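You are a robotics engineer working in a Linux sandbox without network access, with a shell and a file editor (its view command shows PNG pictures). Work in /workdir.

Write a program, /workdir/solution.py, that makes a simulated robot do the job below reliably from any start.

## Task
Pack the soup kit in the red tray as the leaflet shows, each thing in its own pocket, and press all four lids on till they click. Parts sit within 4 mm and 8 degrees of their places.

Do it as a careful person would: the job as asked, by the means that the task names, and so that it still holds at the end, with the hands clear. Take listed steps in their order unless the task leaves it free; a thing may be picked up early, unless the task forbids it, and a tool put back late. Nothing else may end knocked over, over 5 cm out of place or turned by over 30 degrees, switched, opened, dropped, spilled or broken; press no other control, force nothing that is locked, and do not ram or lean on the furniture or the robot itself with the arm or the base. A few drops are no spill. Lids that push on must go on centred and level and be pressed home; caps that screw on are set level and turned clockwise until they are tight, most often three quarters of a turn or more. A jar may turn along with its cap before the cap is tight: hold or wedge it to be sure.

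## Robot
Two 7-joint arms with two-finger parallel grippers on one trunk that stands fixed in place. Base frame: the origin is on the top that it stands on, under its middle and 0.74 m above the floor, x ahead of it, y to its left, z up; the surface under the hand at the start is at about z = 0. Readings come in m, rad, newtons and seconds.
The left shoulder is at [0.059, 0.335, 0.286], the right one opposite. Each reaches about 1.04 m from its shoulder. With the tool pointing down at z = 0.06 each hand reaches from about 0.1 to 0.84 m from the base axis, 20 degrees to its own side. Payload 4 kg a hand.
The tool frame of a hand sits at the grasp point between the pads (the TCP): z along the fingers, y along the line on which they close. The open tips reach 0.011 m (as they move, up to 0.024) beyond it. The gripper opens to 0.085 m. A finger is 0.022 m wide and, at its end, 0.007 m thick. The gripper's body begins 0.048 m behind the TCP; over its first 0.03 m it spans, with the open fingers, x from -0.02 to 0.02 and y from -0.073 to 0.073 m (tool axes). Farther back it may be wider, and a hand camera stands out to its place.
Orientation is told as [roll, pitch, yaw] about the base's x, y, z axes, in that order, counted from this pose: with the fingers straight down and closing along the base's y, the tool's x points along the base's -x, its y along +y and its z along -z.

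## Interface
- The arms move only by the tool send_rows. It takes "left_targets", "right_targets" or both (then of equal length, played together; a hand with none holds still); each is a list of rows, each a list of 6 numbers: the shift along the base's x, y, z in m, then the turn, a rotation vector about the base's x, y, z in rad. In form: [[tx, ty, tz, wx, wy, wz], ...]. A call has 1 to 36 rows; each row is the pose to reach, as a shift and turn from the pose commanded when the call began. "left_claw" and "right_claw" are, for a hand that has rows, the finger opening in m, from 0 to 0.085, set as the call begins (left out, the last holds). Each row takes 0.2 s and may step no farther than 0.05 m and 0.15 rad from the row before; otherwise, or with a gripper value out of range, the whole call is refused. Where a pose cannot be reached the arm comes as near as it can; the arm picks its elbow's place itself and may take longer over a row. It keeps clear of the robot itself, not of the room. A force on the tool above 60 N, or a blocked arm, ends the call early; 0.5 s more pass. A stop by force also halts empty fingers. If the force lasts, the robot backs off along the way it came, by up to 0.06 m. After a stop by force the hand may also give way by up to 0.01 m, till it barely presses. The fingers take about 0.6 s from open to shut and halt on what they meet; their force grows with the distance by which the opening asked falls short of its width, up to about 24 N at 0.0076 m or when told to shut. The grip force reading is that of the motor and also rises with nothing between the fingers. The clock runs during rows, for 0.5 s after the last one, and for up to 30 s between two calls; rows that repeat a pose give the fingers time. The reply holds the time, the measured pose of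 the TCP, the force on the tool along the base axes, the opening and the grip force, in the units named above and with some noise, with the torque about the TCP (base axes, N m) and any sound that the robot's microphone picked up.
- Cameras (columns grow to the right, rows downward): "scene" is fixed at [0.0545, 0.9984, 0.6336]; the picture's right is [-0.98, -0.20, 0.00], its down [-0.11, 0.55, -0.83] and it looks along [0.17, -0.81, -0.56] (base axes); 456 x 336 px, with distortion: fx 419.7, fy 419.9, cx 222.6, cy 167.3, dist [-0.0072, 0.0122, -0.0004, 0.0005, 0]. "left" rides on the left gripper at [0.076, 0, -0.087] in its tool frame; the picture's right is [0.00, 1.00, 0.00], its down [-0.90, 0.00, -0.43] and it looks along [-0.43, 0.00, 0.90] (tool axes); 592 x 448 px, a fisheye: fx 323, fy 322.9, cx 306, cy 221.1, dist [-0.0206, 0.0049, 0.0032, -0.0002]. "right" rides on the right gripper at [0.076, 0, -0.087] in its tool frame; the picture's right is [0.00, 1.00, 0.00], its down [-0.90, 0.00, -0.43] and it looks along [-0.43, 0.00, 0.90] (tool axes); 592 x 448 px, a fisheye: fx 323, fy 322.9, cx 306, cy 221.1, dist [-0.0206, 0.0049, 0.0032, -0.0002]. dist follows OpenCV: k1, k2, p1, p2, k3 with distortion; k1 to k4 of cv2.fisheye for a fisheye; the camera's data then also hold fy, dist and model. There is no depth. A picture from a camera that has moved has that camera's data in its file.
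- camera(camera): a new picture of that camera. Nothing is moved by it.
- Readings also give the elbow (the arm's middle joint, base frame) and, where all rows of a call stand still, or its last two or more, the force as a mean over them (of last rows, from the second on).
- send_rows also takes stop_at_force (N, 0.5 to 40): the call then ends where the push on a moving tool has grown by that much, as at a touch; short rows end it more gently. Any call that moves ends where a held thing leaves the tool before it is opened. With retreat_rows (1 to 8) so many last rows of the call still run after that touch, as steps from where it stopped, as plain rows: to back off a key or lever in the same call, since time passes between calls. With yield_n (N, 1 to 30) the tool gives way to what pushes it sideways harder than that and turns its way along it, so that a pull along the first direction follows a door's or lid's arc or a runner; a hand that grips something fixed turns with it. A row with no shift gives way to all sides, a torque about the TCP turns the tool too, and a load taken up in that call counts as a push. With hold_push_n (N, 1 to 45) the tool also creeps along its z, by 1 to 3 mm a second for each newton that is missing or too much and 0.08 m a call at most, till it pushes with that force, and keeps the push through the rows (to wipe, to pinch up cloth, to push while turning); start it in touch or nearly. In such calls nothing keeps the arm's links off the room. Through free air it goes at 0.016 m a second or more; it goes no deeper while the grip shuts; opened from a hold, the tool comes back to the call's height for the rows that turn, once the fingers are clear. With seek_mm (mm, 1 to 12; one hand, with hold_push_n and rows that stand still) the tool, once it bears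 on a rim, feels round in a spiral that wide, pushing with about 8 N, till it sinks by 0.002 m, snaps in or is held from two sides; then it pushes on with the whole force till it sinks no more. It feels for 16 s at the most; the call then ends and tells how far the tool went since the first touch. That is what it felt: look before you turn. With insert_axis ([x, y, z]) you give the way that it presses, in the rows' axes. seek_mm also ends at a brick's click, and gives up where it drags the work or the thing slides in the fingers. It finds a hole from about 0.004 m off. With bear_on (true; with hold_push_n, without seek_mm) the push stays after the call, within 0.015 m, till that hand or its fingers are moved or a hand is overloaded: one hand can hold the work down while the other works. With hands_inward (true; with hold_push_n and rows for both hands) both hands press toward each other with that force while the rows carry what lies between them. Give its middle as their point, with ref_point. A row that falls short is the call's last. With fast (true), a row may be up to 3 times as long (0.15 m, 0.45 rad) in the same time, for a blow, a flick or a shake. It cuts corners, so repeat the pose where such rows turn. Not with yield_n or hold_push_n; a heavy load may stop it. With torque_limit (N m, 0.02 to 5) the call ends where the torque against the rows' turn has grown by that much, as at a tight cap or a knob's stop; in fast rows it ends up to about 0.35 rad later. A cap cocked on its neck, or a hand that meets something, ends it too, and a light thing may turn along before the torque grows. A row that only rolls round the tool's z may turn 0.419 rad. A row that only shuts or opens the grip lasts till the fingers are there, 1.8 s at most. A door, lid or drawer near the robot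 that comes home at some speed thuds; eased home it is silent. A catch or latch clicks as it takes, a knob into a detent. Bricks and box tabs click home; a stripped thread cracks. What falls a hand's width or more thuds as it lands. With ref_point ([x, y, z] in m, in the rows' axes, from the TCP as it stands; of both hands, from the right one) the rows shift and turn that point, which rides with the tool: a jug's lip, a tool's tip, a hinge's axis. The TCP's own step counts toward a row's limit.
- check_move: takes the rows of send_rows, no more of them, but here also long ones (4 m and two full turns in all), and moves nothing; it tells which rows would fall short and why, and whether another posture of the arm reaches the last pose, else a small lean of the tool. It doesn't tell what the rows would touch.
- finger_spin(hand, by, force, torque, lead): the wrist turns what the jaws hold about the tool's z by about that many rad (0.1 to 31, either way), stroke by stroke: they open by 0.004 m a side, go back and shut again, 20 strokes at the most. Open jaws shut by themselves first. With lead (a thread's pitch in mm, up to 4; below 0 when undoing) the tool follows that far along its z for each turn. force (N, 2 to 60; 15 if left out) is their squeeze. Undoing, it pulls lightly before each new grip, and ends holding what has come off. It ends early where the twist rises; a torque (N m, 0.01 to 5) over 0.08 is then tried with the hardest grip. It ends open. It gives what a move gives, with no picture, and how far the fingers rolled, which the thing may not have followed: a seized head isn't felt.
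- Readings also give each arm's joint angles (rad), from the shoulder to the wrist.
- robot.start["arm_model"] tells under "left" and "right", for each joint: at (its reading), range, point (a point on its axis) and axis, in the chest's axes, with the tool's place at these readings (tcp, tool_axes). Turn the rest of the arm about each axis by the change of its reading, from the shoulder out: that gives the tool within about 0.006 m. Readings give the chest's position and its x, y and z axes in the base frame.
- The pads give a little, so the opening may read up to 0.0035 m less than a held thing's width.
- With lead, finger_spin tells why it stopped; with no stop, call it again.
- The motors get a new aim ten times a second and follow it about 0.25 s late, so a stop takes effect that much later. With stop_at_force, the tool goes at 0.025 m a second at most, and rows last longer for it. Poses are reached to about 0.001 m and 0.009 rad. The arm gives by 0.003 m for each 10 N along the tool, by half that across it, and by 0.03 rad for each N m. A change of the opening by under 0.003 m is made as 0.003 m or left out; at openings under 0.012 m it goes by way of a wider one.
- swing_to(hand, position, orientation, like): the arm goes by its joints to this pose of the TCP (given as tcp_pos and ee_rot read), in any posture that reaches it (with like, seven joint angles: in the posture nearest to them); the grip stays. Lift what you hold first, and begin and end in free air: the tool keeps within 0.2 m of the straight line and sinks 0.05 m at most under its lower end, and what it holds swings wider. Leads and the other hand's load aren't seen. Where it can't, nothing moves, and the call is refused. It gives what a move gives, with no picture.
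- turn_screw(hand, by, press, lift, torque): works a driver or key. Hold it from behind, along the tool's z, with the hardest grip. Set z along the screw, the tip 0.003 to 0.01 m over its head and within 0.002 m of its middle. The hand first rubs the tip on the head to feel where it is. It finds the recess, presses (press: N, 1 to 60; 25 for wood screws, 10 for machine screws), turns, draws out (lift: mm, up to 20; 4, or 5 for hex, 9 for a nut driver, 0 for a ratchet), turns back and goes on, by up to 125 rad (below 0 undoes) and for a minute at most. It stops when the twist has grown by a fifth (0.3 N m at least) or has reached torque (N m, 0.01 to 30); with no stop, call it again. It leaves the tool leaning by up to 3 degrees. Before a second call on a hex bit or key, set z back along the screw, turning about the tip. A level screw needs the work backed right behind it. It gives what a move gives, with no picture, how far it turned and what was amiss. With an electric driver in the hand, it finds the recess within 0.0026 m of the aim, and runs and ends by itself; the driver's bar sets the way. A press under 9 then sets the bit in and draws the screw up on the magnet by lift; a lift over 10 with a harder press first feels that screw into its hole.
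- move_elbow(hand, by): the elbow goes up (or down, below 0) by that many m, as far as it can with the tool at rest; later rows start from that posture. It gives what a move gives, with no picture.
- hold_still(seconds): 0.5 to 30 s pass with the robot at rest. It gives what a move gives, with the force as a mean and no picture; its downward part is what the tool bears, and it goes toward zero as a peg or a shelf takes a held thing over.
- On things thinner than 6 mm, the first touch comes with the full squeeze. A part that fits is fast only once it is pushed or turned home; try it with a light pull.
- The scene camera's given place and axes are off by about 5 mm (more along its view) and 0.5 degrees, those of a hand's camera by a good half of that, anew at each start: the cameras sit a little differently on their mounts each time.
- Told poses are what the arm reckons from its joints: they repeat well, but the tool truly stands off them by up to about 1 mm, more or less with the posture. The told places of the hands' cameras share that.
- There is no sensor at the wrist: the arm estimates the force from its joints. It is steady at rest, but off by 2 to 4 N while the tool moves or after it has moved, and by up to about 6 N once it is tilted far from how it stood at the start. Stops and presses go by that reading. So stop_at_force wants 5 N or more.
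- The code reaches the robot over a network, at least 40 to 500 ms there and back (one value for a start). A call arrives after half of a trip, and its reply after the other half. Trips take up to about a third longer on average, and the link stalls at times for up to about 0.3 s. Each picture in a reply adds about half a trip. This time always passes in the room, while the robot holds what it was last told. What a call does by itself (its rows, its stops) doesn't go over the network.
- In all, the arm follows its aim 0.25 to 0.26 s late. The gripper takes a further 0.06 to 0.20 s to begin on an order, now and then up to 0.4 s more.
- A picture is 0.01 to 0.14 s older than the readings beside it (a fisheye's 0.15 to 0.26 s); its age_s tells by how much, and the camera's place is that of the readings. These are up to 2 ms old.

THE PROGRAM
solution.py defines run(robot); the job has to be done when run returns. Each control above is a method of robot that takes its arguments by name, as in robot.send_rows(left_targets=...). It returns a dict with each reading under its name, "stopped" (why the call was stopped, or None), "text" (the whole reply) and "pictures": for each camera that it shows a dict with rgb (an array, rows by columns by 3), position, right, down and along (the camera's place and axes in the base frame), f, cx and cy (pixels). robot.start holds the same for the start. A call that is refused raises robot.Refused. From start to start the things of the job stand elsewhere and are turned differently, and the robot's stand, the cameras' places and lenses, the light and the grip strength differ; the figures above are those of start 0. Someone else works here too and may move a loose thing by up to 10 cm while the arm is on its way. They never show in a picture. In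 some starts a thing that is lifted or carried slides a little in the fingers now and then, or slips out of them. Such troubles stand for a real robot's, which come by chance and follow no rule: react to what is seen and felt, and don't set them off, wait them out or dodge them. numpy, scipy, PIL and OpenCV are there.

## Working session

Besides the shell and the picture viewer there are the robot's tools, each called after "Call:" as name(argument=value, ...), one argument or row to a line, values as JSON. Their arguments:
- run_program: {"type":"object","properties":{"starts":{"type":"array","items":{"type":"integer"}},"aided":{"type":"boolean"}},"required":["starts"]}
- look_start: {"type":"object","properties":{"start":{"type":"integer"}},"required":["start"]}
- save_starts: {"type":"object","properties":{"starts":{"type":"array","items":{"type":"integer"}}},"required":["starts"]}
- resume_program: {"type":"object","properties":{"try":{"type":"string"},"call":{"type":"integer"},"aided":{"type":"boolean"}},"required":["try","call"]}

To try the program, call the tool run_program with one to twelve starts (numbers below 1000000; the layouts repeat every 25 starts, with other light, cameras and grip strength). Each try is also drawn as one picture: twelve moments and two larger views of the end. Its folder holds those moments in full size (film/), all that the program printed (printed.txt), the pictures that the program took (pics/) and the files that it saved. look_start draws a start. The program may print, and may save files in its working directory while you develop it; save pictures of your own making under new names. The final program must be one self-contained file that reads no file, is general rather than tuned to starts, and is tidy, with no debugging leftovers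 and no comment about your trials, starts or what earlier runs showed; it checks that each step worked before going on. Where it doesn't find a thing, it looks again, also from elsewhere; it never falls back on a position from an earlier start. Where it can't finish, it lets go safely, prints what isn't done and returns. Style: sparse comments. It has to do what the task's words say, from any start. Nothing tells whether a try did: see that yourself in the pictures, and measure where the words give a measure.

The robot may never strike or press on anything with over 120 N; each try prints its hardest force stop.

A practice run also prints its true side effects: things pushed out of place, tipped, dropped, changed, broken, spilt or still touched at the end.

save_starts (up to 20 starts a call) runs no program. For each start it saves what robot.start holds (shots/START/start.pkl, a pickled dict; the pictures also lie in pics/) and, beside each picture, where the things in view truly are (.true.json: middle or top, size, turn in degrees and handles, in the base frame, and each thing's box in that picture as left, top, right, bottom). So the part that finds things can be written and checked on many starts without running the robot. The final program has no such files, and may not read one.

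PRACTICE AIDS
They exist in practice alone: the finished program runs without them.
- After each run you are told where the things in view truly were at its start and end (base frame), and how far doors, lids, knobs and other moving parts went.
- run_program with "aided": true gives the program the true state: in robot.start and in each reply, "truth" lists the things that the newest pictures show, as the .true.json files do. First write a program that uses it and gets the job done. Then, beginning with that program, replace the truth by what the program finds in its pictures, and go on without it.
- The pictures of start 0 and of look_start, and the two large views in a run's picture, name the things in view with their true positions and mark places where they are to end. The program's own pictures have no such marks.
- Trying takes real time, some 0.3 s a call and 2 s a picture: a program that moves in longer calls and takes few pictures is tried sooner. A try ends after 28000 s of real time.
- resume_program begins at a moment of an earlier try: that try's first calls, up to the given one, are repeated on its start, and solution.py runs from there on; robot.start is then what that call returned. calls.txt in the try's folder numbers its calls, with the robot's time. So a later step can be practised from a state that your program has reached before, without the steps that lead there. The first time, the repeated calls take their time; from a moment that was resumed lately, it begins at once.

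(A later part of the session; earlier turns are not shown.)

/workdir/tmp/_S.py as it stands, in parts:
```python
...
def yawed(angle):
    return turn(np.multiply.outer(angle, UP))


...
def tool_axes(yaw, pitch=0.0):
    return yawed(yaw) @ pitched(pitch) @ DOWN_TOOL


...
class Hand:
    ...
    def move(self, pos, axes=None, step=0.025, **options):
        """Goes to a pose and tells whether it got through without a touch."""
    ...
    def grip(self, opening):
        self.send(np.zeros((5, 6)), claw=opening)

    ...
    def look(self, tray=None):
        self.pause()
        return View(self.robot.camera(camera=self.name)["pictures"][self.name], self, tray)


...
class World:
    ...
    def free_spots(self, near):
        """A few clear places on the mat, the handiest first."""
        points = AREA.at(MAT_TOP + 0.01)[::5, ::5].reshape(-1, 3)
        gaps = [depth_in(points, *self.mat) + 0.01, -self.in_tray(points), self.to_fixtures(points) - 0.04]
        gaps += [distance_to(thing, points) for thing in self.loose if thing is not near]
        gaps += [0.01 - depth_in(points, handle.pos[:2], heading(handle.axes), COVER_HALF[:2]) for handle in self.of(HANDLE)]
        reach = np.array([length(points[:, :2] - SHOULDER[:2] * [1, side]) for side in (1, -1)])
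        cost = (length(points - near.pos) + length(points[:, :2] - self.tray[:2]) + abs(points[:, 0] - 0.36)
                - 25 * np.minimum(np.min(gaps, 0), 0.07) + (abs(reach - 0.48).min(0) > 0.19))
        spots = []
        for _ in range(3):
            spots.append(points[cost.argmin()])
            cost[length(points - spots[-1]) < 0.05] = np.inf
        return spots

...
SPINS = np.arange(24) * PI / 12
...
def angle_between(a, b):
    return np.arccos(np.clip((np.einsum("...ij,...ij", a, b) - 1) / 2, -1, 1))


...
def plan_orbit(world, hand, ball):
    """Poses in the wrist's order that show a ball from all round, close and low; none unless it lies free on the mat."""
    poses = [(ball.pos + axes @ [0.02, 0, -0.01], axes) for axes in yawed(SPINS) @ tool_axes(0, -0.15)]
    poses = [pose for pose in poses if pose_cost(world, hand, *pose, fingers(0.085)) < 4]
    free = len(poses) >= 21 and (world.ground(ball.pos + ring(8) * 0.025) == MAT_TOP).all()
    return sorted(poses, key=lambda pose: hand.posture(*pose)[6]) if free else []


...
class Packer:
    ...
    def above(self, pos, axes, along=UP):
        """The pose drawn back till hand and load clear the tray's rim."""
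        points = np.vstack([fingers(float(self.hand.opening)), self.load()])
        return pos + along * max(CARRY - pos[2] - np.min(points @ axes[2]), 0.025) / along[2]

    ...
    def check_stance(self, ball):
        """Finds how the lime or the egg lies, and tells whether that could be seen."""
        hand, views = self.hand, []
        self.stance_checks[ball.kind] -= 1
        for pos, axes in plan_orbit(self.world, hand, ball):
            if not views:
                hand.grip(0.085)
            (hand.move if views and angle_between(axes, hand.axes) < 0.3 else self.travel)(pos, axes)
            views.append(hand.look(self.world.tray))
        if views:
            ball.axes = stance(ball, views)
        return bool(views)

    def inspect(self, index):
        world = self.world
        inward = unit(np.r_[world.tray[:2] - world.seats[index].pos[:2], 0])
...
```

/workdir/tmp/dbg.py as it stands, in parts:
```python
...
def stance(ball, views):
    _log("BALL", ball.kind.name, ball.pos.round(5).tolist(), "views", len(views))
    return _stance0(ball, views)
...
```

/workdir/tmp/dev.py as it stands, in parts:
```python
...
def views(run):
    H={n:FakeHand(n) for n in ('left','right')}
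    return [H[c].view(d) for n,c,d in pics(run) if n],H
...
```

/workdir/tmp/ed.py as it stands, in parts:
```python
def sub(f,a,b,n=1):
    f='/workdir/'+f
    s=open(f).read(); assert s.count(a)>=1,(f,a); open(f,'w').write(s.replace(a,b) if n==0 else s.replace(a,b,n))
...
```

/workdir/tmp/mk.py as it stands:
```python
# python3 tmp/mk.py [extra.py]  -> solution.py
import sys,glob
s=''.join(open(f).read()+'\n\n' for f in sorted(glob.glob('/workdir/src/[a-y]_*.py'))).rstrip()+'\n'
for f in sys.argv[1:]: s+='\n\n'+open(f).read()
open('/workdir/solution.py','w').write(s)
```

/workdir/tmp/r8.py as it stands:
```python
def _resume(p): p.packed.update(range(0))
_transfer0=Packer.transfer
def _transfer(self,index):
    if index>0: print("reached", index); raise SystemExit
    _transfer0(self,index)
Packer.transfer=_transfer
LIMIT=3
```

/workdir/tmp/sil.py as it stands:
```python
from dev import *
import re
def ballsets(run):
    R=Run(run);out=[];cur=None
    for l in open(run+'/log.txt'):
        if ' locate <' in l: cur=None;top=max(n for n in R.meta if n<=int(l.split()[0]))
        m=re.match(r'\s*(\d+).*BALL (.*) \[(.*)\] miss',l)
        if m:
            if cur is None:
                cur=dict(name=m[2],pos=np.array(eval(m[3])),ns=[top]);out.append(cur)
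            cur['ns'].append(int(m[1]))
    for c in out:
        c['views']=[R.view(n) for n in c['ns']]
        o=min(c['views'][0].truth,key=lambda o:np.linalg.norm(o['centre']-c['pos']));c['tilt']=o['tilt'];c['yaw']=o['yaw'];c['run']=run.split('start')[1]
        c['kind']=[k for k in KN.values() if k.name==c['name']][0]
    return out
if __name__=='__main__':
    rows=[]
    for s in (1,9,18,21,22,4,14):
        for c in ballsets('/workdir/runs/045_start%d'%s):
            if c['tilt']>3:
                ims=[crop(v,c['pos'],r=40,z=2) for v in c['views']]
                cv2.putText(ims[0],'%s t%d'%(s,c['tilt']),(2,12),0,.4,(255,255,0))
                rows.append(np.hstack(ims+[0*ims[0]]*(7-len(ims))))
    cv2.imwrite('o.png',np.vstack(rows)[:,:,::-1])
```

```bash
cd /workdir; cat tmp/ed.py; cat tmp/dbg.py; cat tmp/rr.sh; cat tmp/r9.py; cat tmp/b7.py; cat tmp/q.py
```

```text
def sub(f,a,b,n=1):
    f='/workdir/'+f
    s=open(f).read(); assert s.count(a)>=1,(f,a); open(f,'w').write(s.replace(a,b) if n==0 else s.replace(a,b,n))
A,B,C,D,E,F=('src/%s.py'%n for n in 'a_base b_hand c_things d_world e_plan f_job'.split());G='tmp/dbg.py'
# ---- dev logging
import time as _time, traceback as _tb, pickle as _pk
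_L = open("log.txt", "w")
_S = {"t": 0, "n": 0, "truth": {}, "depth": 0}
np.set_printoptions(precision=1, suppress=True, linewidth=200)
def _log(*a):
    print("%4d %6.1f" % (_S["n"], _S["t"]), " " * _S["depth"], *a, file=_L, flush=True)
def _fmt(x):
    if isinstance(x, Thing): return "<%s %s tilt %.0f yaw %.0f s%.2f>" % (x.kind.name, x.pos * 1000, np.degrees(x.tilt), np.degrees(heading(x.axes)), x.score)
    if isinstance(x, Grasp): return "<%s off %s pitch %.0f>" % (x.hand.name, x.offset * 1000, np.degrees(slant(x.axes)))
    if isinstance(x, Hand): return x.name
    if isinstance(x, View): return "view"
    if isinstance(x, np.ndarray) and x.shape == (3, 3): return "ax(yaw %.0f slant %.0f)" % (np.degrees(heading(x @ DOWN_TOOL)), np.degrees(slant(x)))
    if isinstance(x, np.ndarray): return str(x * 1000) if x.size < 8 else "arr"
    if isinstance(x, (list, tuple)): return "[" + ", ".join(map(_fmt, x[:4])) + ("..." if len(x) > 4 else "") + "]"
    if isinstance(x, float): return "%.4f" % x
    return str(x)
def _wrap(owner, name, after=None):
    f = owner[name] if isinstance(owner, dict) else getattr(owner, name)
    def g(*a, **k):
        args = a if isinstance(owner, dict) else a[1:]
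        if not after: _log(name, *map(_fmt, args))
        _S["depth"] += 1; c = _time.process_time()
        try: r = f(*a, **k)
        finally: _S["depth"] -= 1
        if after: _log(name, after(r, *a), "cpu %.1f" % (_time.process_time() - c) if _time.process_time() - c > 2 else "")
        return r
    owner.__setitem__(name, g) if isinstance(owner, dict) else setattr(owner, name, g)
def _state(h): return "at %s %s F %s open %.1f/%.1fN" % (h.pos * 1000, _fmt(h.axes), h.force, h.opening * 1000, h.pinch)
for _n in "survey transfer pick set_aside put_in press_on let_go inspect inspect_all recover use turn_over drag".split():
    _wrap(Packer, _n)
for _n in "plan bring".split():
    _wrap(Packer, _n, lambda r, *a: _fmt(r))
_wrap(Packer, "check_stance", lambda r, s, t: "%s %s az %.0f" % (r, _fmt(t), np.degrees(np.arctan2(t.axes[1, 2], t.axes[0, 2]))) + _tilt(t))
def _tilt(t):
    o = [o for o in _S.get("all") or [] if length(np.array(o["centre"]) - t.pos) < 0.01]
    return " TRUE TILT %s" % o[0]["tilt"] if o else ""
_stance0 = stance
def stance(ball, views):
    _log("BALL", ball.kind.name, ball.pos.round(5).tolist(), "views", len(views))
    return _stance0(ball, views)
_wrap(Packer, "locate", lambda r, s, t, *a: _fmt(t) + _true(t))
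_wrap(Packer, "check_pocket", lambda r, s, *a: _fmt(r) + _tilt(r))
_wrap(Packer, "track_tray", lambda r, s, *a: "%.1f %.1f %.2f" % (s.world.tray[0] * 1000, s.world.tray[1] * 1000, np.degrees(s.world.tray[2])))
_wrap(Hand, "lower", lambda r, s, p, *a: "%s to %s %s" % (r, p * 1000, _state(s)))
_wrap(Hand, "grip", lambda r, s, o: "%.1f -> %s" % (o * 1000, _state(s)))
_wrap(Hand, "settle", lambda r, s, p, *a: "err %s" % ((s.pos - p) * 1000))
_route0 = plan_route
def plan_route(world, hand, pos, axes, load):
    r = _route0(world, hand, pos, axes, load)
    pts = np.vstack([fingers(float(hand.opening))[::4], load])
    c = [pose_cost(world, hand, *p, pts) for a, b in zip(r, r[1:-1]) for p in zip(*hand.way(a, b, 0.04, 0.3))]
    if max(c[:-1], default=0) > 8: _log("ROUTE cost", np.round(c, 1), _state(hand), "to", pos * 1000, _fmt(axes))
    return r
_fit0 = fit
def fit(thing, views, *a, **k):
    r = _fit0(thing, views, *a, **k)
    import sys
    who = sys._getframe(1).f_code.co_name
    if who not in ("judge", "find_mat"): _log("fit in", who, _fmt(r), "moved", (r.pos - thing.pos) * 1000, "colour %.2f" % colour_miss(r, views), _true(r))
    return r
def _true(t):
    T = [(length(np.array(p) - t.pos), n, p) for n, p in _S["truth"].values()]
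    if not T: return ""
    d, n, p = min(T)
    return " | true %s %s" % (n, (np.array(p) - t.pos) * 1000) if d < 0.03 else ""
_detect0 = World.detect
def _detect(self, *a):
    r = _detect0(self, *a)
    if a[1] is not AREA:
        if r: _log("  strays", *map(_fmt, r))
        return r
    _log("  found", len(self.loose + r), "of", len(a[2]) + 1, " ".join("%s(%d,%d,%d)%s%.2f" % ("".join(w[:2] for w in t.kind.name.split()), *t.pos * 1000, "t%d " % np.degrees(t.tilt) if t.tilt > .05 else "", t.score) for t in self.loose + r))
    import pickle
    pickle.dump(dict(tray=self.tray, mat=self.mat, cloth=self.cloth, packed=self.packed, leaf=(self.leaflet.pos, self.leaflet.axes), loose=[(t.kind.name, t.pos, t.axes) for t in self.loose + r]), open("world%d.pkl" % _S["n"], "wb"))
    return r
World.detect = _detect
class _Robot:
    def __init__(s, r): s.r = r; s.start = r.start; s.Refused = r.Refused
    def __getattr__(s, name):
        def call(**k):
            _S["n"] += 1
            try: rep = getattr(s.r, name)(**k)
            except s.Refused as e:
                _log("REFUSED", name, e); raise
            _S["t"] = rep.get("t", _S["t"])
            if rep.get("truth") and name == "camera":
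                _S["all"] = [{k: o.get(k) for k in ("name", "centre", "yaw", "tilt")} for o in rep["truth"]]
                _S["truth"] = {i: (o["name"], o.get("centre")) for i, o in enumerate(rep["truth"]) if isinstance(o, dict) and (o.get("centre"))}
            g = _P[0].held if _P else None
            if g and rep.get("truth") and name == "send_rows":
                n_ = g.hand.name; ax = Rotation.from_euler("xyz", rep[n_ + "_ee_rot"]).as_matrix() @ DOWN_TOOL
                c = np.array(rep[n_ + "_tcp_pos"]) + ax @ g.offset
                o = min(rep["truth"], key=lambda o: length(np.array(o["centre"]) - c)); d = (np.array(o["centre"]) - c) @ ax * 1000
                if length(d) < 20 and length(d - _S.get("slide", 0 * d)) > 2: _log("SLIDE", o["name"], d, "tilt", o["tilt"]); _S["slide"] = d
            if not g: _S.pop("slide", None)
            if rep.get("stopped") and "as much as was asked" not in rep["stopped"]: _log("STOPPED", rep["stopped"])
            if rep.get("heard"): _log("HEARD", rep["heard"])
            extra = [l for l in rep["text"].splitlines() if l.strip() and not l.startswith(("t:", "left_", "right_", "chest")) and "joints allow" not in l]
            if extra and name not in ("camera", "move_elbow"): print(_S["n"], name, extra, file=_X, flush=True)
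            return rep
        return call
_X = open("texts.txt", "w")
import json as _json
_V = open("views.jsonl", "w")
_look0 = Hand.look
def _look(h, *a):
    v = _look0(h, *a)
    print(_json.dumps(dict(n=_S["n"], hand=h.name, pos=h.pos.tolist(), axes=h.axes.tolist(), opening=float(h.opening), gain=h.gain.tolist(), mount=h.mount.tolist(), truth=_S.get("all"),
          held=_P[0].held and [_P[0].held.kind.name, _P[0].held.offset.tolist(), _P[0].held.axes.tolist()])), file=_V, flush=True)
    g = _P[0].held
    if g and _S["truth"]:
        c = h.pos + h.axes @ g.offset
        d, n, p = min((length(np.array(p) - c), n, p) for n, p in _S["truth"].values())
        if d < 0.02: _log("held", n, "true offset in tool", (np.array(p) - c) @ h.axes * 1000, "open %.1f" % (h.opening * 1000))
    return v
Hand.look = _look
_P = []
_init0 = Packer.__init__
def _init(s, r):
    _init0(s, r); _P.append(s)
    if "_resume" in globals(): _resume(s)
Packer.__init__ = _init
_print0 = print
_run0 = run
def run(robot):
    globals()["print"] = lambda *a, **k: _print0(*a, **k) if "file" in k else (_print0(_S["n"], *a), _log("PRINT", *a))
    try: _run0(_Robot(robot))
    except Exception:
        _log(_tb.format_exc()); _print0(_tb.format_exc()[-600:])
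    _print0("calls", _S["n"], "t", _S["t"], "cpu %.0f" % _time.process_time())
#!/bin/bash
# rr.sh NPACKED STOP_AFTER : build a resume harness
cat > /workdir/tmp/r8.py <<X
def _resume(p): p.packed.update(range($1))
_transfer0=Packer.transfer
def _transfer(self,index):
    if index>$2: print("reached", index); raise SystemExit
    _transfer0(self,index)
Packer.transfer=_transfer
X
cd /workdir; python3 tmp/mk.py tmp/dbg.py tmp/r8.py
def _work(self):
    self.survey(0 * UP)
    world = self.world
    for kind in (LIME, EGG):
        try:
            thing = self.taken = world.of(kind)[0]
            pitches = [0, 12, -12, 24, -24]
            cost, grasp, pick = plan_transfer(world, self.hands(), thing, spare_options(world, thing), pitches, [])
            self.use(grasp.hand)
            self.hand.grip(spread(thing.kind, False))
            self.locate(thing, pick[1])
            if thing.pos[2] < 0.018:
                cost, grasp, pick = plan_transfer(world, [self.hand], thing, spare_options(world, thing), pitches, [])
                self.pick(thing, grasp, *pick)
                self.set_aside(thing)
                thing = world.of(kind)[0]
                self.locate(thing, None)
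            hand = self.hand
            hand.grip(0.085)
            poses = [(thing.pos - 0.016 * axes[:, 2], axes) for axes in yawed(SPINS) @ tool_axes(0, -0.38)]
            poses.sort(key=lambda pose: hand.posture(*pose)[6])
            last = None
            for pos, axes in poses:
                c = pose_cost(world, hand, pos, axes, fingers(0.085))
                if c < 6:
                    if last is not None and angle_between(last, axes) < 0.3: hand.move(pos, axes)
                    else: self.travel(pos, axes)
                    last = axes
                    v = hand.look()
                    _log("BALL", thing.kind.name, list(thing.pos.round(5).tolist()), "miss %.0f" % np.degrees(np.arccos(unit(v.pos - thing.pos)[2])), "dist %.0f" % (1000 * length(v.pos - thing.pos)), "cost %.1f" % c)
                else: _log("skip", c)
        except Trouble as t:
            print("Trouble", t); self.recover()
Packer.work = _work
def _run0(robot): Packer(robot).work()
from b1 import *
import time
for c in sorted(allsets(),key=lambda c:c['name']):
    t=time.time();ax=S.stance(S.Thing(c['kind'],c['pos'],np.eye(3)),c['views'])
    print(c['run'],c['name'],c['tilt'],'->',np.degrees([np.arccos(ax[2,2]),np.arctan2(ax[1,2],ax[0,2])%(2*np.pi)]),'%.1f'%(time.time()-t))
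from dev import *
import pickle
def load_world(f):
    d=pickle.load(open(f,'rb'));w=S.World.__new__(S.World)
    K={k.name:k for k in list(KN.values())+[S.HANDLE]}
    w.loose=[S.Thing(K[n],p,a) for n,p,a in d['loose']];w.strays=[];w.packed=set(d['packed']);w.set_tray(d['tray']);w.mat=d['mat'];w.cloth=d['cloth'];w.leaflet=S.Thing(S.LEAFLET,*d['leaf'])
    return w
class H(S.Hand):
    def __init__(s,n,pos=None,axes=None,opening=0.04):
        s.name=n;s.side=1 if n=='left' else -1;s.shoulder=S.SHOULDER*[1,s.side,1]
        s.pos,s.axes=S.PARKED[n] if pos is None else (np.array(pos),np.array(axes));s.opening=opening
if __name__=='__main__':
    w=load_world('/workdir/runs/045_start9/world84.pkl');R=Run('/workdir/runs/045_start9');m=R.meta[115]
    h=H('left',m['pos'],m['axes'],m['opening'])
    print(w.leaflet.pos,w.leaflet.axes)
    egg=w.of(S.EGG)[0]
    pose=S.plan_look(w,h,egg.pos,S.unit(S.UP+1.15*S.ring(6)[0]),h.axes,S.NOTHING)
    route=S.plan_route(w,h,*pose,S.NOTHING)
    a=(h.pos,h.axes)
    for b in route:
        print('stop',b[0],'slant',np.degrees(S.slant(b[1])),'z',b[1][:,2])
        for p,ax in zip(*h.way(a,b,0.035)):
            body=p+S.BODY@ax.T
            print('   ',p,ax[:,2],'room %.3f'%w.to_fixtures(body).min(),'cost %.1f'%S.pose_cost(w,h,p,ax,S.fingers(0.035)),h.posture(p,ax))
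        a=b
```

```bash
cd /workdir/tmp; cat > e2.py <<'X'
from ed import *
sub(E,"poses = [(ball.pos + axes @ [0.02, 0, -0.01], axes) for axes in yawed(SPINS) @ tool_axes(0, -0.15)]","poses = [(ball.pos + axes @ [0.028, 0, -0.005], axes) for axes in tool_axes(SPINS)]")
sub(D,"(abs(reach - 0.48).min(0) > 0.19))","(abs(reach - 0.5).min(0) > 0.14))")
X
python3 e2.py; cd ..; python3 tmp/mk.py tmp/dbg.py; cd tmp; head -20 dev.py; timeout 550 python3 plan2.py 16 0 > p2.txt 2>&1; grep -cE "FAIL|ENDLESS" p2.txt; wc -l p2.txt; cut -c1-170 p2.txt | head -60
```

```text
import sys,glob,types,numpy as np,cv2
sys.path.insert(0,'/workdir/tmp')
from data import pics,sheet
from tab import things as truth
def source(): return ''.join(open(f).read()+'\n\n' for f in sorted(glob.glob('/workdir/src/[a-y]_*.py'))).rstrip()+'\n'
S=types.ModuleType('S');sys.modules['S']=S
open('/workdir/tmp/_S.py','w').write(source())
exec(compile(source(),'/workdir/tmp/_S.py','exec'),S.__dict__)
CAMAX=np.array([[0,1,0],[-0.9028,0,-0.43],[-0.43,0,0.9028]])
class FakeHand:
    def __init__(s,n): s.name=n;s.mount=np.zeros(7);s.gain=np.ones(3);s.opening=0.085
    def view(s,d,opening=0.085):
        A=np.array([d['right'],d['down'],d['along']]);s.axes=A.T@CAMAX;s.pos=np.array(d['position'])-s.axes@S.CAMERA_AT;s.opening=opening
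        return S.View(d,s,None)
RUNS={int(r.split('start')[1]):r for r in glob.glob('/workdir/runs/00[78]_start*')}
def survey(s):
    H={n:FakeHand(n) for n in ('left','right')}
    V=[H[c].view(d) for n,c,d in pics(RUNS[s]) if n]
    t0=S.find_tray(V)
    T=[]
0
147 p2.txt
[0, 1, 2, 3, 4, 5, 6, 7, 8, 9, 10, 11, 12, 13, 14, 15, 16, 17, 18, 19, 20, 21, 22, 23, 24]
layout 0
  16 lime       [322. 546.] orbit 0 tilt 0 -> 0 l slant 12 pc 0.1 off [ 0. 19.] | STAGE [400. 450.  24.] slant 12 c 0.1 t 0.4
  16 lime       [400. 450.] orbit 23 tilt 108 -> 44 l slant 18 pc 0.3 off [ 0. 19.] | STAGE [400. 450.  24.] slant 46 c 11.4 t 2.2
  16 lime       [400. 450.] orbit 23 tilt 44 -> 0 l slant 20 pc 0.2 off [ 0. 19.] | STAGE [400. 450.  24.] slant 24 c 0.7 t 0.7
  17 egg        [470. 498.] orbit 0 tilt 0 -> 0 l slant 0 pc 0.0 off [ 0. 19.] | STAGE [410.  420.   22.5] slant 0 c 0.0 t 2.3
  17 egg        [410. 420.] orbit 23 tilt 76 -> 0 l slant 31 pc 0.0 off [ 0. 19.] | STAGE [410.  420.   22.5] slant 45 c 2.3 t 2.4
layout 1
  16 lime       [327. 566.] orbit 0 tilt 0 -> 0 l slant 12 pc 0.0 off [ 0. 19.] | STAGE [400. 450.  24.] slant 12 c 0.1 t 0.7
  16 lime       [400. 450.] orbit 23 tilt 44 -> 0 l slant 20 pc 0.0 off [ 0. 19.] | STAGE [400. 450.  24.] slant 24 c 0.8 t 0.4
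  17 egg        [549. 453.] orbit 0 tilt 0 -> 0 l slant 0 pc 0.0 off [ 0. 19.] | STAGE [420.  410.   22.5] slant 0 c 0.0 t 1.7
  17 egg        [420. 410.] orbit 23 tilt 143 -> 76 l slant 31 pc 0.0 off [ 0. 19.] | STAGE [420.  410.   22.5] slant 36 c 17.5 t 2.9
  17 egg        [420. 410.] orbit 23 tilt 76 -> 0 l slant 20 pc 0.0 off [ 0. 19.] | STAGE [400.  460.   23.1] slant 56 c 3.8 t 2.1
layout 2
  16 lime       [368. 499.] orbit 0 tilt 0 -> 0 l slant 0 pc 0.0 off [ 0. 19.] | STAGE [400. 450.  24.] slant 0 c 0.0 t 0.4
  16 lime       [400. 450.] orbit 23 tilt 143 -> 76 l slant 33 pc 0.0 off [-3. 19.] | STAGE [400. 450.  24.] slant 36 c 17.4 t 1.7
  16 lime       [400. 450.] orbit 23 tilt 76 -> 0 l slant 31 pc 0.4 off [ 0. 19.] | STAGE [400. 450.  24.] slant 45 c 2.7 t 2.8
  17 egg        [486. 498.] orbit 0 tilt 0 -> 0 l slant 0 pc 0.0 off [ 0. 19.] | STAGE [410.  420.   22.5] slant 0 c 0.0 t 2.3
  17 egg        [410. 420.] orbit 23 tilt 108 -> 44 l slant 23 pc 0.0 off [ 3. 22.] | STAGE [410.  420.   22.7] slant 46 c 11.5 t 3.7
  17 egg        [410. 420.] orbit 23 tilt 44 -> 0 l slant 20 pc 0.6 off [ 0. 19.] | STAGE [410.  420.   22.5] slant 24 c 0.7 t 1.0
layout 3
  16 lime       [317. 556.] orbit 0 tilt 0 -> 0 l slant 12 pc 0.1 off [-3. 19.] | STAGE [420. 390.  24.] slant 12 c 0.1 t 0.9
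  16 lime       [420. 390.] orbit 23 tilt 76 -> 0 l slant 20 pc 0.0 off [ 0. 19.] | STAGE [400. 450.  24.] slant 56 c 4.4 t 1.3
  16 lime       [400. 450.] orbit 0 tilt 0 -> 0 l slant 0 pc 0.0 off [ 0. 19.] | STAGE [420. 390.  24.] slant 0 c 0.0 t 0.2
  17 egg        [471. 459.] orbit 23 tilt 143 -> 76 l slant 8 pc 0.0 off [-3. 19.] | STAGE [410.  440.   22.5] slant 59 c 20.2 t 3.5
  17 egg        [410. 440.] orbit 23 tilt 76 -> 0 l slant 20 pc 0.0 off [ 0. 19.] | STAGE [410.  430.   23.1] slant 56 c 3.3 t 2.1
layout 4
  16 lime       [368. 535.] orbit 0 tilt 0 -> 0 l slant 0 pc 0.0 off [ 0. 19.] | STAGE [400. 450.  24.] slant 0 c 0.0 t 0.2
  16 lime       [400. 450.] orbit 23 tilt 108 -> 44 l slant 18 pc 0.0 off [ 0. 19.] | STAGE [400. 450.  24.] slant 46 c 11.5 t 2.5
  16 lime       [400. 450.] orbit 23 tilt 44 -> 0 l slant 20 pc 0.0 off [ 0. 19.] | STAGE [400. 450.  24.] slant 24 c 0.7 t 0.6
  17 egg        [488. 486.] orbit 0 tilt 0 -> 0 l slant 0 pc 0.0 off [ 0. 19.] | STAGE [420.  400.   22.5] slant 0 c 0.0 t 1.6
  17 egg        [420. 400.] orbit 23 tilt 44 -> 0 l slant 20 pc 0.0 off [ 0. 19.] | STAGE [420.  400.   22.5] slant 24 c 0.7 t 1.7
layout 5
  16 lime       [390. 383.] orbit 23 tilt 44 -> 0 l slant 20 pc 0.0 off [ 0. 19.] | STAGE [420. 290.  24.] slant 24 c 0.7 t 0.4
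  17 egg        [507. 369.] orbit 0 tilt 0 -> 0 l slant 0 pc 0.0 off [ 0. 19.] | STAGE [420.  290.   22.5] slant 0 c 0.0 t 1.6
  17 egg        [420. 290.] orbit 23 tilt 143 -> 76 l slant 33 pc 0.9 off [-3. 22.] | STAGE [420.  290.   22.5] slant 36 c 17.4 t 2.9
  17 egg        [420. 290.] orbit 23 tilt 76 -> 0 l slant 20 pc 0.4 off [ 0. 19.] | STAGE [420.  340.   23.1] slant 56 c 4.3 t 2.7
layout 6
  16 lime       [374. 540.] orbit 0 tilt 0 -> 0 l slant 0 pc 0.0 off [ 0. 19.] | STAGE [400. 450.  24.] slant 0 c 0.0 t 0.2
  16 lime       [400. 450.] orbit 23 tilt 76 -> 0 l slant 20 pc 0.0 off [ 0. 19.] | STAGE [400. 450.  24.] slant 56 c 3.5 t 1.3
  17 egg        [560. 528.] orbit 0 tilt 0 -> 0 l slant 0 pc 0.0 off [ 0. 19.] | STAGE [420.  360.   22.5] slant 0 c 0.0 t 1.6
  17 egg        [420. 360.] orbit 23 tilt 76 -> 0 l slant 20 pc 0.0 off [ 0. 19.] | STAGE [400.  460.   23.1] slant 56 c 4.5 t 2.3
layout 7
  16 lime       [367. 458.] orbit 24 tilt 44 -> 0 l slant 20 pc 0.0 off [ 0. 19.] | STAGE [400. 450.  24.] slant 24 c 0.8 t 0.5
  17 egg        [474. 583.] orbit 0 tilt 0 -> 0 l slant 0 pc 0.0 off [ 0. 19.] | STAGE [400.  450.   22.5] slant 0 c 0.0 t 1.7
  17 egg        [400. 450.] orbit 23 tilt 108 -> 44 l slant 18 pc 0.2 off [ 0. 19.] | STAGE [400.  450.   22.6] slant 46 c 11.4 t 3.7
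  17 egg        [400. 450.] orbit 23 tilt 44 -> 0 l slant 20 pc 0.2 off [ 0. 19.] | STAGE [400.  450.   22.5] slant 24 c 0.7 t 0.7
layout 8
  16 lime       [350. 300.] orbit 23 tilt 143 -> 76 r slant 33 pc 0.3 off [-3. 19.] | STAGE [420. 260.  24.] slant 36 c 18.1 t 1.6
  16 lime       [420. 260.] orbit 23 tilt 76 -> 0 r slant 20 pc 0.0 off [ 0. 19.] | STAGE [280. 260.  24.] slant 56 c 4.4 t 6.4
  17 egg        [461. 354.] orbit 23 tilt 76 -> 0 l slant 31 pc 0.0 off [ 0. 19.] | STAGE [420.  300.   22.5] slant 45 c 2.5 t 3.4
layout 9
  16 lime       [349. 593.] orbit 0 tilt 0 -> 0 l slant 0 pc 0.0 off [ 0. 19.] | STAGE [400. 450.  24.] slant 0 c 0.0 t 0.3
  16 lime       [400. 450.] orbit 23 tilt 76 -> 0 l slant 31 pc 0.0 off [ 0. 19.] | STAGE [400. 450.  24.] slant 45 c 2.3 t 0.9
  17 egg        [576. 420.] orbit 0 tilt 0 -> 0 l slant 24 pc 0.0 off [ 0. 19.] | STAGE [420.  360.   22.5] slant 24 c 0.5 t 2.4
  17 egg        [420. 360.] orbit 23 tilt 108 -> 44 l slant 18 pc 0.0 off [ 0. 19.] | STAGE [420.  360.   22.6] slant 46 c 11.4 t 3.3
  17 egg        [420. 360.] orbit 23 tilt 44 -> 0 l slant 20 pc 0.0 off [ 0. 19.] | STAGE [420.  360.   22.5] slant 24 c 0.7 t 0.6
layout 10
  16 lime       [162. 513.] orbit 0 tilt 0 -> 0 r slant 24 pc 0.9 off [ 0. 20.] | STAGE [420. 360.  24.] slant 24 c 0.7 t 2.8
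  16 lime       [420. 360.] orbit 23 tilt 108 -> 44 l slant 18 pc 0.0 off [ 0. 19.] | STAGE [420. 360.  24.] slant 46 c 11.4 t 2.3
```

```bash
cd /workdir; for r in runs/059_*; do echo $r $(grep -m1 "transfer 16" $r/log.txt); done; grep -E "^ +1[67] " tmp/p2.txt | awk '{print $NF}' | sort -n | tail -3; bash tmp/rr.sh 16 17; tail -8 solution.py
```

```text
runs/059_start203 936 1680.7 transfer 16
runs/059_start208 915 1652.8 transfer 16
runs/059_start211 1463 2852.5 transfer 16
runs/059_start215 814 1557.8 transfer 16
runs/059_start219 1020 2139.6 transfer 16
runs/059_start222 752 1309.4 transfer 16
3.9
4.1
6.4


def _resume(p): p.packed.update(range(16))
_transfer0=Packer.transfer
def _transfer(self,index):
    if index>17: print("reached", index); raise SystemExit
    _transfer0(self,index)
Packer.transfer=_transfer
```

Call:
resume_program(
  try="059_start203",
  call=936,
  aided=true,
)

```text
start 203: the program ran to its end; ended at 3264 s after 1136 calls; force stops 0; side effects: none; picture: runs/061_start203/film.png
truly, at the start (base frame, m): black soup ball middle [0.205, 0.211, 0.023], turned -104.0 degrees; black soup ball middle [0.142, 0.425, 0.013], turned 98.0 degrees; black soup ball middle [0.23, 0.482, 0.023], turned -78.0 degrees; white fish ball middle [0.311, 0.334, 0.023], turned -89.0 degrees; white fish ball middle [0.312, 0.407, 0.023], turned -78.0 degrees; white fish ball middle [0.147, 0.494, 0.013], turned -128.0 degrees; fried tofu piece middle [0.453, 0.38, 0.022], turned -21.0 degrees; fried tofu piece middle [0.39, 0.505, 0.022], turned 31.0 degrees; dumpling middle [0.495, 0.32, 0.024], turned -2.0 degrees; dumpling middle [0.443, 0.553, 0.014], turned -179.0 degrees; small lime middle [0.317, 0.556, 0.013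], turned -11.0 degrees; braised quail egg middle [0.471, 0.458, 0.022], turned 139.0 degrees; white seasoning pot middle [0.147, 0.225, 0.013], turned 152.0 degrees; yellow seasoning pot middle [0.194, -0.07, 0.023], turned -138.0 degrees; blue seasoning pot middle [0.141, 0.293, 0.013], turned -98.0 degrees; pot lid middle [0.2, 0.002, 0.015], turned 19.0 degrees
truly, at the end (base frame, m): black soup ball middle [0.366, 0.258, 0.026], turned -164.0 degrees; black soup ball middle [0.367, 0.174, 0.026], turned 10.0 degrees; black soup ball middle [0.366, 0.216, 0.026], turned -127.0 degrees; white fish ball middle [0.324, 0.257, 0.026], turned -134.0 degrees; white fish ball middle [0.324, 0.215, 0.026], turned -123.0 degrees; white fish ball middle [0.324, 0.173, 0.026], turned -66.0 degrees; fried tofu piece middle [0.327, 0.089, 0.025], turned -90.0 degrees; fried tofu piece middle [0.327, 0.131, 0.025], turned 1.0 degrees; dumpling middle [0.373, 0.09, 0.027], turned -136.0 degrees; dumpling middle [0.372, 0.13, 0.027], turned -60.0 degrees; small lime middle [0.417, 0.087, 0.026], turned -135.0 degrees; braised quail egg middle [0.45, 0.088, 0.025], turned 66.0 degrees; white seasoning pot middle [0.433, 0.247, 0.026], turned 107.0 degrees; yellow seasoning pot middle [0.432, 0.19, 0.026], turned -136.0 degrees; blue seasoning pot middle [0.432, 0.132, 0.026], turned -99.0 degrees; pot lid middle [0.433, 0.247, 0.037], turned -115.0 degrees
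385 Trouble: stopped in row 3 (left hand): the held thing left the tool; the commanded pose is now the measured one
531 Trouble: stopped in row 3 (left hand): the held thing left the tool; the commanded pose is now the measured one
796 Trouble: stopped in row 3 (left hand): the held thing left the tool; the commanded pose is now the measured one
943 Trouble: stopped in row 3 (left hand): the held thing left the tool; the commanded pose is now the measured one
1136 reached 18
```

```bash
cd /workdir; grep -E "PRINT|STOPPED|SLIDE|ROUTE|REFUSED|check_stance|TRUE TILT|found|locate|transfer|plan |set_aside|BALL" runs/061_start203/log.txt | cut -c1-230
```

```text
  87 1835.8     found 3 of 3 trli(420,-82,31)0.57 eg(471,458,21)0.83 li(316,556,13)0.83
  87 1835.8  transfer 16
  87 1835.8   plan [<left off [ 3.  0. 19.] pitch 0>, [[317.7 553.5  32. ], ax(yaw -75 slant 0)], True] 
  91 1853.9   locate <lime [316.7 556.2  13. ] tilt 0 yaw 0 s0.83> | true small lime [ 0.3 -0.2  0. ] 
  91 1853.9   check_stance False <lime [316.7 556.2  13. ] tilt 0 yaw 0 s0.83> az 0 TRUE TILT 108 
  91 1853.9   plan [<left off [-3.  0. 19.] pitch 12>, [[322.7 552.8  31. ], ax(yaw 150 slant 12)], False] 
 103 1878.5   set_aside <lime [316.7 556.2  13. ] tilt 0 yaw 0 s0.83>
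 109 1893.6  transfer 16
 109 1893.6   plan [<left off [-3.  0. 19.] pitch 0>, [[422.6 388.5  43. ], ax(yaw 150 slant 0)], True] 
 114 1898.6   locate <lime [421.4 390.2  23. ] tilt 0 yaw 0 s0.80> | true small lime [-0.4 -0.2  0. ] 
 187 1963.2    BALL lime [0.42137, 0.3902, 0.023] views 23
 187 1963.2   check_stance True <lime [421.4 390.2  23. ] tilt 108 yaw -105 s0.80> az 75 TRUE TILT 108 
 187 1963.2   plan [<left off [ 0.  0. 19.] pitch 70>, [[424.4 401.5  38. ], ax(yaw 75 slant 38)], False] cpu 3.3
 188 1968.6     STOPPED stopped in row 2 (left hand): the held thing left the tool; the commanded pose is now the measured one
 201 1991.9   set_aside <lime [421.4 390.2  23. ] tilt 108 yaw -105 s0.80>
 208 2011.6  transfer 16
 208 2011.6   plan [<left off [ 0.  0. 19.] pitch 45>, [[420.3 390.2  43. ], ax(yaw -150 slant 1)], False] 
 213 2017.5   locate <lime [420.3 390.4  23. ] tilt 0 yaw 0 s0.81> | true small lime [-0.3 -0.4  0. ] 
 286 2081.2    BALL lime [0.42033, 0.39043, 0.023] views 23
 286 2081.2   check_stance True <lime [420.3 390.4  23. ] tilt 44 yaw -150 s0.81> az -150 TRUE TILT 44 
 286 2081.2   plan [<left off [ 0.  0. 19.] pitch 45>, [[420.6 390.6  42. ], ax(yaw 30 slant 1)], False] 
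 299 2103.2   set_aside <lime [420.3 390.4  23. ] tilt 44 yaw -150 s0.81>
 305 2119.5  transfer 16
 305 2119.5   plan [<left off [ 3.  0. 19.] pitch 0>, [[420.8 392.9  43. ], ax(yaw 75 slant 0)], True] 
 309 2124.6   locate <lime [419.9 390.6  23. ] tilt 0 yaw 0 s0.82> | true small lime [-0.9 -0.6  0. ] 
 383 2193.2    BALL lime [0.41994, 0.39063, 0.023] views 23
 383 2193.2   check_stance True <lime [419.9 390.6  23. ] tilt 0 yaw 0 s0.82> az 0 TRUE TILT 0 
 383 2193.2   plan [<left off [ 3.  0. 19.] pitch 0>, [[422.5 392.1  42. ], ax(yaw 30 slant 0)], True] 
 385 2196.9    STOPPED stopped in row 3 (left hand): the held thing left the tool; the commanded pose is now the measured one
 385 2196.9  PRINT Trouble: stopped in row 3 (left hand): the held thing left the tool; the commanded pose is now the measured one
 453 2328.5     found 3 of 3 trli(420,-82,31)0.56 eg(471,458,21)0.82 li(419,391,23)0.69
 453 2328.5  transfer 16
 453 2328.5   plan [<left off [-3.  0. 19.] pitch 0>, [[419.5 394.1  42. ], ax(yaw -90 slant 0)], True] 
 457 2342.5   locate <lime [419.5 390.5  23. ] tilt 0 yaw 0 s0.83> | true small lime [-0.5 -0.5  0. ] 
 529 2401.5    BALL lime [0.41955, 0.3905, 0.023] views 23
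 529 2401.5   check_stance True <lime [419.5 390.5  23. ] tilt 0 yaw 0 s0.83> az 0 TRUE TILT 0 
 529 2401.5   plan [<left off [ 3.  0. 19.] pitch 0>, [[421.  393.1  42. ], ax(yaw 60 slant 0)], True] 
 531 2404.9    STOPPED stopped in row 3 (left hand): the held thing left the tool; the commanded pose is now the measured one
 531 2404.9  PRINT Trouble: stopped in row 3 (left hand): the held thing left the tool; the commanded pose is now the measured one
 599 2536.1     found 3 of 3 trli(420,-81,31)0.55 eg(471,458,21)0.83 li(419,391,23)0.60
 599 2536.1  transfer 16
 599 2536.1   plan [<left off [-3.  0. 19.] pitch 0>, [[419.6 394.1  42. ], ax(yaw -90 slant 0)], True] 
 603 2550.4   locate <lime [419.3 390.8  23. ] tilt 0 yaw 0 s0.82> | true small lime [-0.3 -0.8  0. ] 
 675 2609.6    BALL lime [0.41928, 0.39076, 0.023] views 23
 675 2609.6   check_stance True <lime [419.3 390.8  23. ] tilt 0 yaw 0 s0.82> az 0 TRUE TILT 0 
 675 2609.6   plan [<left off [ 3.  0. 19.] pitch 0>, [[422.2 390.   42. ], ax(yaw -15 slant 0)], True] 
 676 2611.8     STOPPED stopped in row 1 (left hand): the held thing left the tool; the commanded pose is now the measured one
 717 2687.7     check_pocket <lime [417.4  87.6  26. ] tilt 0 yaw 90 s0.85> TRUE TILT 0 
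 717 2687.7  transfer 17
 717 2687.7   plan [<left off [ 0.  0. 19.] pitch 0>, [[471.2 458.9  40.5], ax(yaw 105 slant 0)], True] 
 721 2695.1   locate <egg [471.8 458.3  21.5] tilt 0 yaw 0 s0.84> | true braised quail egg [-0.8 -0.3  0.5] 
 794 2762.3    BALL egg [0.47176, 0.45828, 0.0215] views 23
 794 2762.3   check_stance True <egg [471.8 458.3  21.5] tilt 0 yaw 0 s0.84> az 0 TRUE TILT 0 
 794 2762.3   plan [<left off [ 0.  0. 19.] pitch 0>, [[471.8 458.3  40.5], ax(yaw 45 slant 0)], True] 
 796 2767.6    STOPPED stopped in row 3 (left hand): the held thing left the tool; the commanded pose is now the measured one
 796 2767.6  PRINT Trouble: stopped in row 3 (left hand): the held thing left the tool; the commanded pose is now the measured one
 864 2898.8     found 2 of 2 trli(420,-82,31)0.58 eg(471,458,21)0.73
 864 2898.8  transfer 17
 864 2898.8   plan [<left off [ 0.  0. 19.] pitch 0>, [[471.3 458.8  40.5], ax(yaw -90 slant 0)], True] 
 868 2914.8   locate <egg [471.3 458.3  21.5] tilt 0 yaw 0 s0.84> | true braised quail egg [-0.3 -0.3  0.5] 
 941 2975.3    BALL egg [0.47127, 0.45831, 0.0215] views 23
 941 2975.3   check_stance True <egg [471.3 458.3  21.5] tilt 0 yaw 0 s0.84> az 0 TRUE TILT 0 
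 941 2975.3   plan [<left off [ 0.  0. 19.] pitch 0>, [[471.3 458.3  40.5], ax(yaw 0 slant 0)], True] 
 943 2980.4    STOPPED stopped in row 3 (left hand): the held thing left the tool; the commanded pose is now the measured one
 943 2980.4  PRINT Trouble: stopped in row 3 (left hand): the held thing left the tool; the commanded pose is now the measured one
1011 3112.1     found 2 of 2 trli(420,-82,31)0.56 eg(471,458,21)0.63
1011 3112.1  transfer 17
1011 3112.1   plan [<left off [ 0.  0. 19.] pitch 0>, [[471.3 458.9  40.5], ax(yaw -90 slant 0)], True] 
1015 3129.1   locate <egg [471.3 458.4  21.5] tilt 0 yaw 0 s0.84> | true braised quail egg [-0.3 -0.4  0.5] 
1087 3189.1    BALL egg [0.47127, 0.45841, 0.0215] views 23
1087 3189.1   check_stance True <egg [471.3 458.4  21.5] tilt 0 yaw 0 s0.84> az 0 TRUE TILT 0 
1087 3189.1   plan [<left off [ 0.  0. 19.] pitch 0>, [[471.3 458.4  40.5], ax(yaw 75 slant 0)], True] 
1088 3193.5     STOPPED stopped in row 5 (left hand): the held thing left the tool; the commanded pose is now the measured one
1122 3251.9     check_pocket <egg [449.5  88.1  24.5] tilt 0 yaw 90 s0.66> TRUE TILT 0 
1136 3264.2   check_pocket <white ball [324.8 257.5  26. ] tilt 0 yaw 90 s0.83> TRUE TILT 0 
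1136 3264.2   check_pocket <white ball [324.5 215.5  26. ] tilt 0 yaw 90 s0.83> TRUE TILT 0 
1136 3264.2   check_pocket <white ball [325.3 173.2  26. ] tilt 0 yaw 90 s0.81> TRUE TILT 0 
1136 3264.2   check_pocket <black ball [366.8 258.3  26. ] tilt 0 yaw 90 s0.67> TRUE TILT 0 
1136 3264.2   check_pocket <black ball [367.  215.7  26. ] tilt 0 yaw 90 s0.72> TRUE TILT 0 
1136 3264.2   check_pocket <black ball [367.9 174.7  26. ] tilt 0 yaw 90 s0.72> TRUE TILT 0 
1136 3264.2   check_pocket <tofu [328.   89.7  25. ] tilt 0 yaw 89 s0.76> TRUE TILT 0 
1136 3264.2   check_pocket <tofu [327.7 131.7  25. ] tilt 0 yaw 91 s0.75> TRUE TILT 0 
1136 3264.2   check_pocket <dumpling [372.8  90.4  27. ] tilt 0 yaw 90 s0.70> TRUE TILT 0 
1136 3264.2   check_pocket <dumpling [372.1 130.7  27. ] tilt 0 yaw 90 s0.74> TRUE TILT 0 
1136 3264.2   check_pocket <lime [417.   87.6  26. ] tilt 0 yaw 90 s0.85> TRUE TILT 0 
1136 3264.2   check_pocket <egg [450.4  88.9  24.5] tilt 0 yaw 90 s0.65> TRUE TILT 0 
1136 3264.2  PRINT reached 18
```

```bash
cd /workdir; L=runs/061_start203/log.txt; awk '($1>=109&&$1<=120)||($1>=186&&$1<=190)||($1>=286&&$1<=290)||($1>=383&&$1<=388)||($1>=675&&$1<=679)' $L | cut -c1-220; grep -E "^(188|384|385|676|796) " runs/061_start203/texts.txt | cut -c1-300; sed -n '1320,1323p' runs/061_start203/calls.txt | cut -c1-400
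```

```text
 109 1893.6  transfer 16
 109 1893.6   plan [<left off [-3.  0. 19.] pitch 0>, [[422.6 388.5  43. ], ax(yaw 150 slant 0)], True] 
 109 1893.6   use left
 110 1895.5   grip 38.6 -> at [426.  386.9  88.6] ax(yaw 150 slant 12) F [-0.2  2.2 -0.1] open 38.4/0.1N 
 114 1898.6   locate <lime [421.4 390.2  23. ] tilt 0 yaw 0 s0.80> | true small lime [-0.4 -0.2  0. ] 
 115 1900.7    grip 85.0 -> at [353.5 427.4 106.3] ax(yaw 150 slant 0) F [1.1 1.1 0.5] open 85.2/0.1N 
 187 1963.2    BALL lime [0.42137, 0.3902, 0.023] views 23
 187 1963.2   check_stance True <lime [421.4 390.2  23. ] tilt 108 yaw -105 s0.80> az 75 TRUE TILT 108 
 187 1963.2   plan [<left off [ 0.  0. 19.] pitch 70>, [[424.4 401.5  38. ], ax(yaw 75 slant 38)], False] cpu 3.3
 187 1963.2   pick <lime [421.4 390.2  23. ] tilt 108 yaw -105 s0.80> <left off [ 0.  0. 19.] pitch 70> [424.4 401.5  38. ] ax(yaw 75 slant 38)
 188 1968.6     STOPPED stopped in row 2 (left hand): the held thing left the tool; the commanded pose is now the measured one
 188 1968.6    grip 38.6 -> at [398.6 374.6  32.7] ax(yaw 30 slant 0) F [0.4 2.8 1.4] open 38.7/0.5N 
 286 2081.2    BALL lime [0.42033, 0.39043, 0.023] views 23
 286 2081.2   check_stance True <lime [420.3 390.4  23. ] tilt 44 yaw -150 s0.81> az -150 TRUE TILT 44 
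 286 2081.2   plan [<left off [ 0.  0. 19.] pitch 45>, [[420.6 390.6  42. ], ax(yaw 30 slant 1)], False] 
 286 2081.2   pick <lime [420.3 390.4  23. ] tilt 44 yaw -150 s0.81> <left off [ 0.  0. 19.] pitch 45> [420.6 390.6  42. ] ax(yaw 30 slant 1)
 287 2083.9    grip 38.6 -> at [396.1 376.8  32.6] ax(yaw 30 slant 0) F [-1.   2.7  9.8] open 39.6/2.6N 
 383 2193.2    BALL lime [0.41994, 0.39063, 0.023] views 23
 383 2193.2   check_stance True <lime [419.9 390.6  23. ] tilt 0 yaw 0 s0.82> az 0 TRUE TILT 0 
 383 2193.2   plan [<left off [ 3.  0. 19.] pitch 0>, [[422.5 392.1  42. ], ax(yaw 30 slant 0)], True] 
 383 2193.2   pick <lime [419.9 390.6  23. ] tilt 0 yaw 0 s0.82> <left off [ 3.  0. 19.] pitch 0> [422.5 392.1  42. ] ax(yaw 30 slant 0)
 384 2196.0    grip 38.6 -> at [396.4 376.7  32.9] ax(yaw 30 slant 0) F [-2.9  2.7 11.9] open 35.6/3.2N 
 385 2196.9    STOPPED stopped in row 3 (left hand): the held thing left the tool; the commanded pose is now the measured one
 385 2196.9  PRINT Trouble: stopped in row 3 (left hand): the held thing left the tool; the commanded pose is now the measured one
 385 2196.9  recover
 386 2198.4   grip 43.4 -> at [395.2 376.5  76. ] ax(yaw 30 slant 0) F [-0.1  2.2 -0.7] open 43.6/0.0N 
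 387 2200.0  survey [-12.1  17.6   0. ]
 675 2609.6    BALL lime [0.41928, 0.39076, 0.023] views 23
 675 2609.6   check_stance True <lime [419.3 390.8  23. ] tilt 0 yaw 0 s0.82> az 0 TRUE TILT 0 
 675 2609.6   plan [<left off [ 3.  0. 19.] pitch 0>, [[422.2 390.   42. ], ax(yaw -15 slant 0)], True] 
 675 2609.6   pick <lime [419.3 390.8  23. ] tilt 0 yaw 0 s0.82> <left off [ 3.  0. 19.] pitch 0> [422.2 390.   42. ] ax(yaw -15 slant 0)
 676 2611.8     STOPPED stopped in row 1 (left hand): the held thing left the tool; the commanded pose is now the measured one
 676 2611.8    grip 38.6 -> at [396.7 376.   33.2] ax(yaw 30 slant 0) F [ 0.3  1.9 -0.3] open 39.3/0.0N 
188 send_rows ['stopped in row 2 (left hand): the held thing left the tool; the commanded pose is now the measured one']
385 send_rows ['stopped in row 3 (left hand): the held thing left the tool; the commanded pose is now the measured one']
676 send_rows ['stopped in row 1 (left hand): the held thing left the tool; the commanded pose is now the measured one']
796 send_rows ['stopped in row 3 (left hand): the held thing left the tool; the commanded pose is now the measured one']
1320 2196.0 s send_rows
1321 2196.9 s send_rows
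1322 2198.4 s send_rows
1323 2200.0 s send_rows
```

```bash
cd /workdir/tmp; cat > e3.py <<'X'
from ed import *
sub(F,'''        hand, views = self.hand, []
        self.stance_checks[ball.kind] -= 1
        for pos, axes in plan_orbit(self.world, hand, ball):
            if not views:
                hand.grip(0.085)
            (hand.move if views and angle_between(axes, hand.axes) < 0.3 else self.travel)(pos, axes)
            views.append(hand.look(self.world.tray))
        if views:
            ball.axes = stance(ball, views)
        return bool(views)
''','''        hand, views = self.hand, []
        self.stance_checks[ball.kind] -= 1
        orbit = plan_orbit(self.world, hand, ball)
        if not orbit:
            return False
        hand.grip(0.085)
        for pos, axes in orbit:
            (hand.move if views and angle_between(axes, hand.axes) < 0.3 else self.travel)(pos, axes)
            views.append(hand.look(self.world.tray))
        hand.move(self.above(hand.pos, hand.axes), step=0.008)
        ball.axes = stance(ball, views)
        return True
''')
X
python3 e3.py; cd ..; python3 tmp/mk.py tmp/dbg.py; ls runs/061_start203/pics | wc -l; ls runs/061_start203/pics | sed -n '60,64p'; cat tmp/b1.py | head -40
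```

```text
634
1110_left.png
1117_left.json
1117_left.png
1120_left.json
1120_left.png
from sil import *
import glob
def allsets(pat='060'):
    C=[]
    for r in sorted(glob.glob('/workdir/runs/%s_*'%pat)):
        for c in ballsets(r):
            c['views']=c['views'][1:]; C.append(c)
    return C
if __name__=='__main__':
    rows=[]
    for c in allsets():
        print(c['run'],c['name'],c['tilt'],c['yaw'],len(c['views']))
        ims=[crop(v,c['pos'],r=52,z=1) for v in c['views'][::2]]
        cv2.putText(ims[0],'%s t%d'%(c['run'],c['tilt']),(2,12),0,.4,(255,255,0))
        rows.append(np.hstack(ims+[0*ims[0]]*(12-len(ims))))
    cv2.imwrite('o.png',np.vstack(rows)[:,:,::-1])
```

```bash
cd /workdir; ls runs/061_start203/pics | sed -n '1,400p' | grep png | sed -n '36,42p'; python3 - <<'X'
import glob,cv2,numpy as np
fs=sorted(glob.glob('/workdir/runs/061_start203/pics/*left.png'),key=lambda f:int(f.split('/')[-1].split('_')[0]))
sel=[f for f in fs if 120<int(f.split('/')[-1].split('_')[0])<187][::6][:4]
print(sel)
if len(sel)==4:
    im=[cv2.imread(f) for f in sel]
    cv2.imwrite('/workdir/tmp/o.png',np.vstack([np.hstack(im[:2]),np.hstack(im[2:])]))
X
```

```text
1132_left.png
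1135_left.png
1138_left.png
1141_left.png
1144_left.png
1147_left.png
1150_left.png
[]
```

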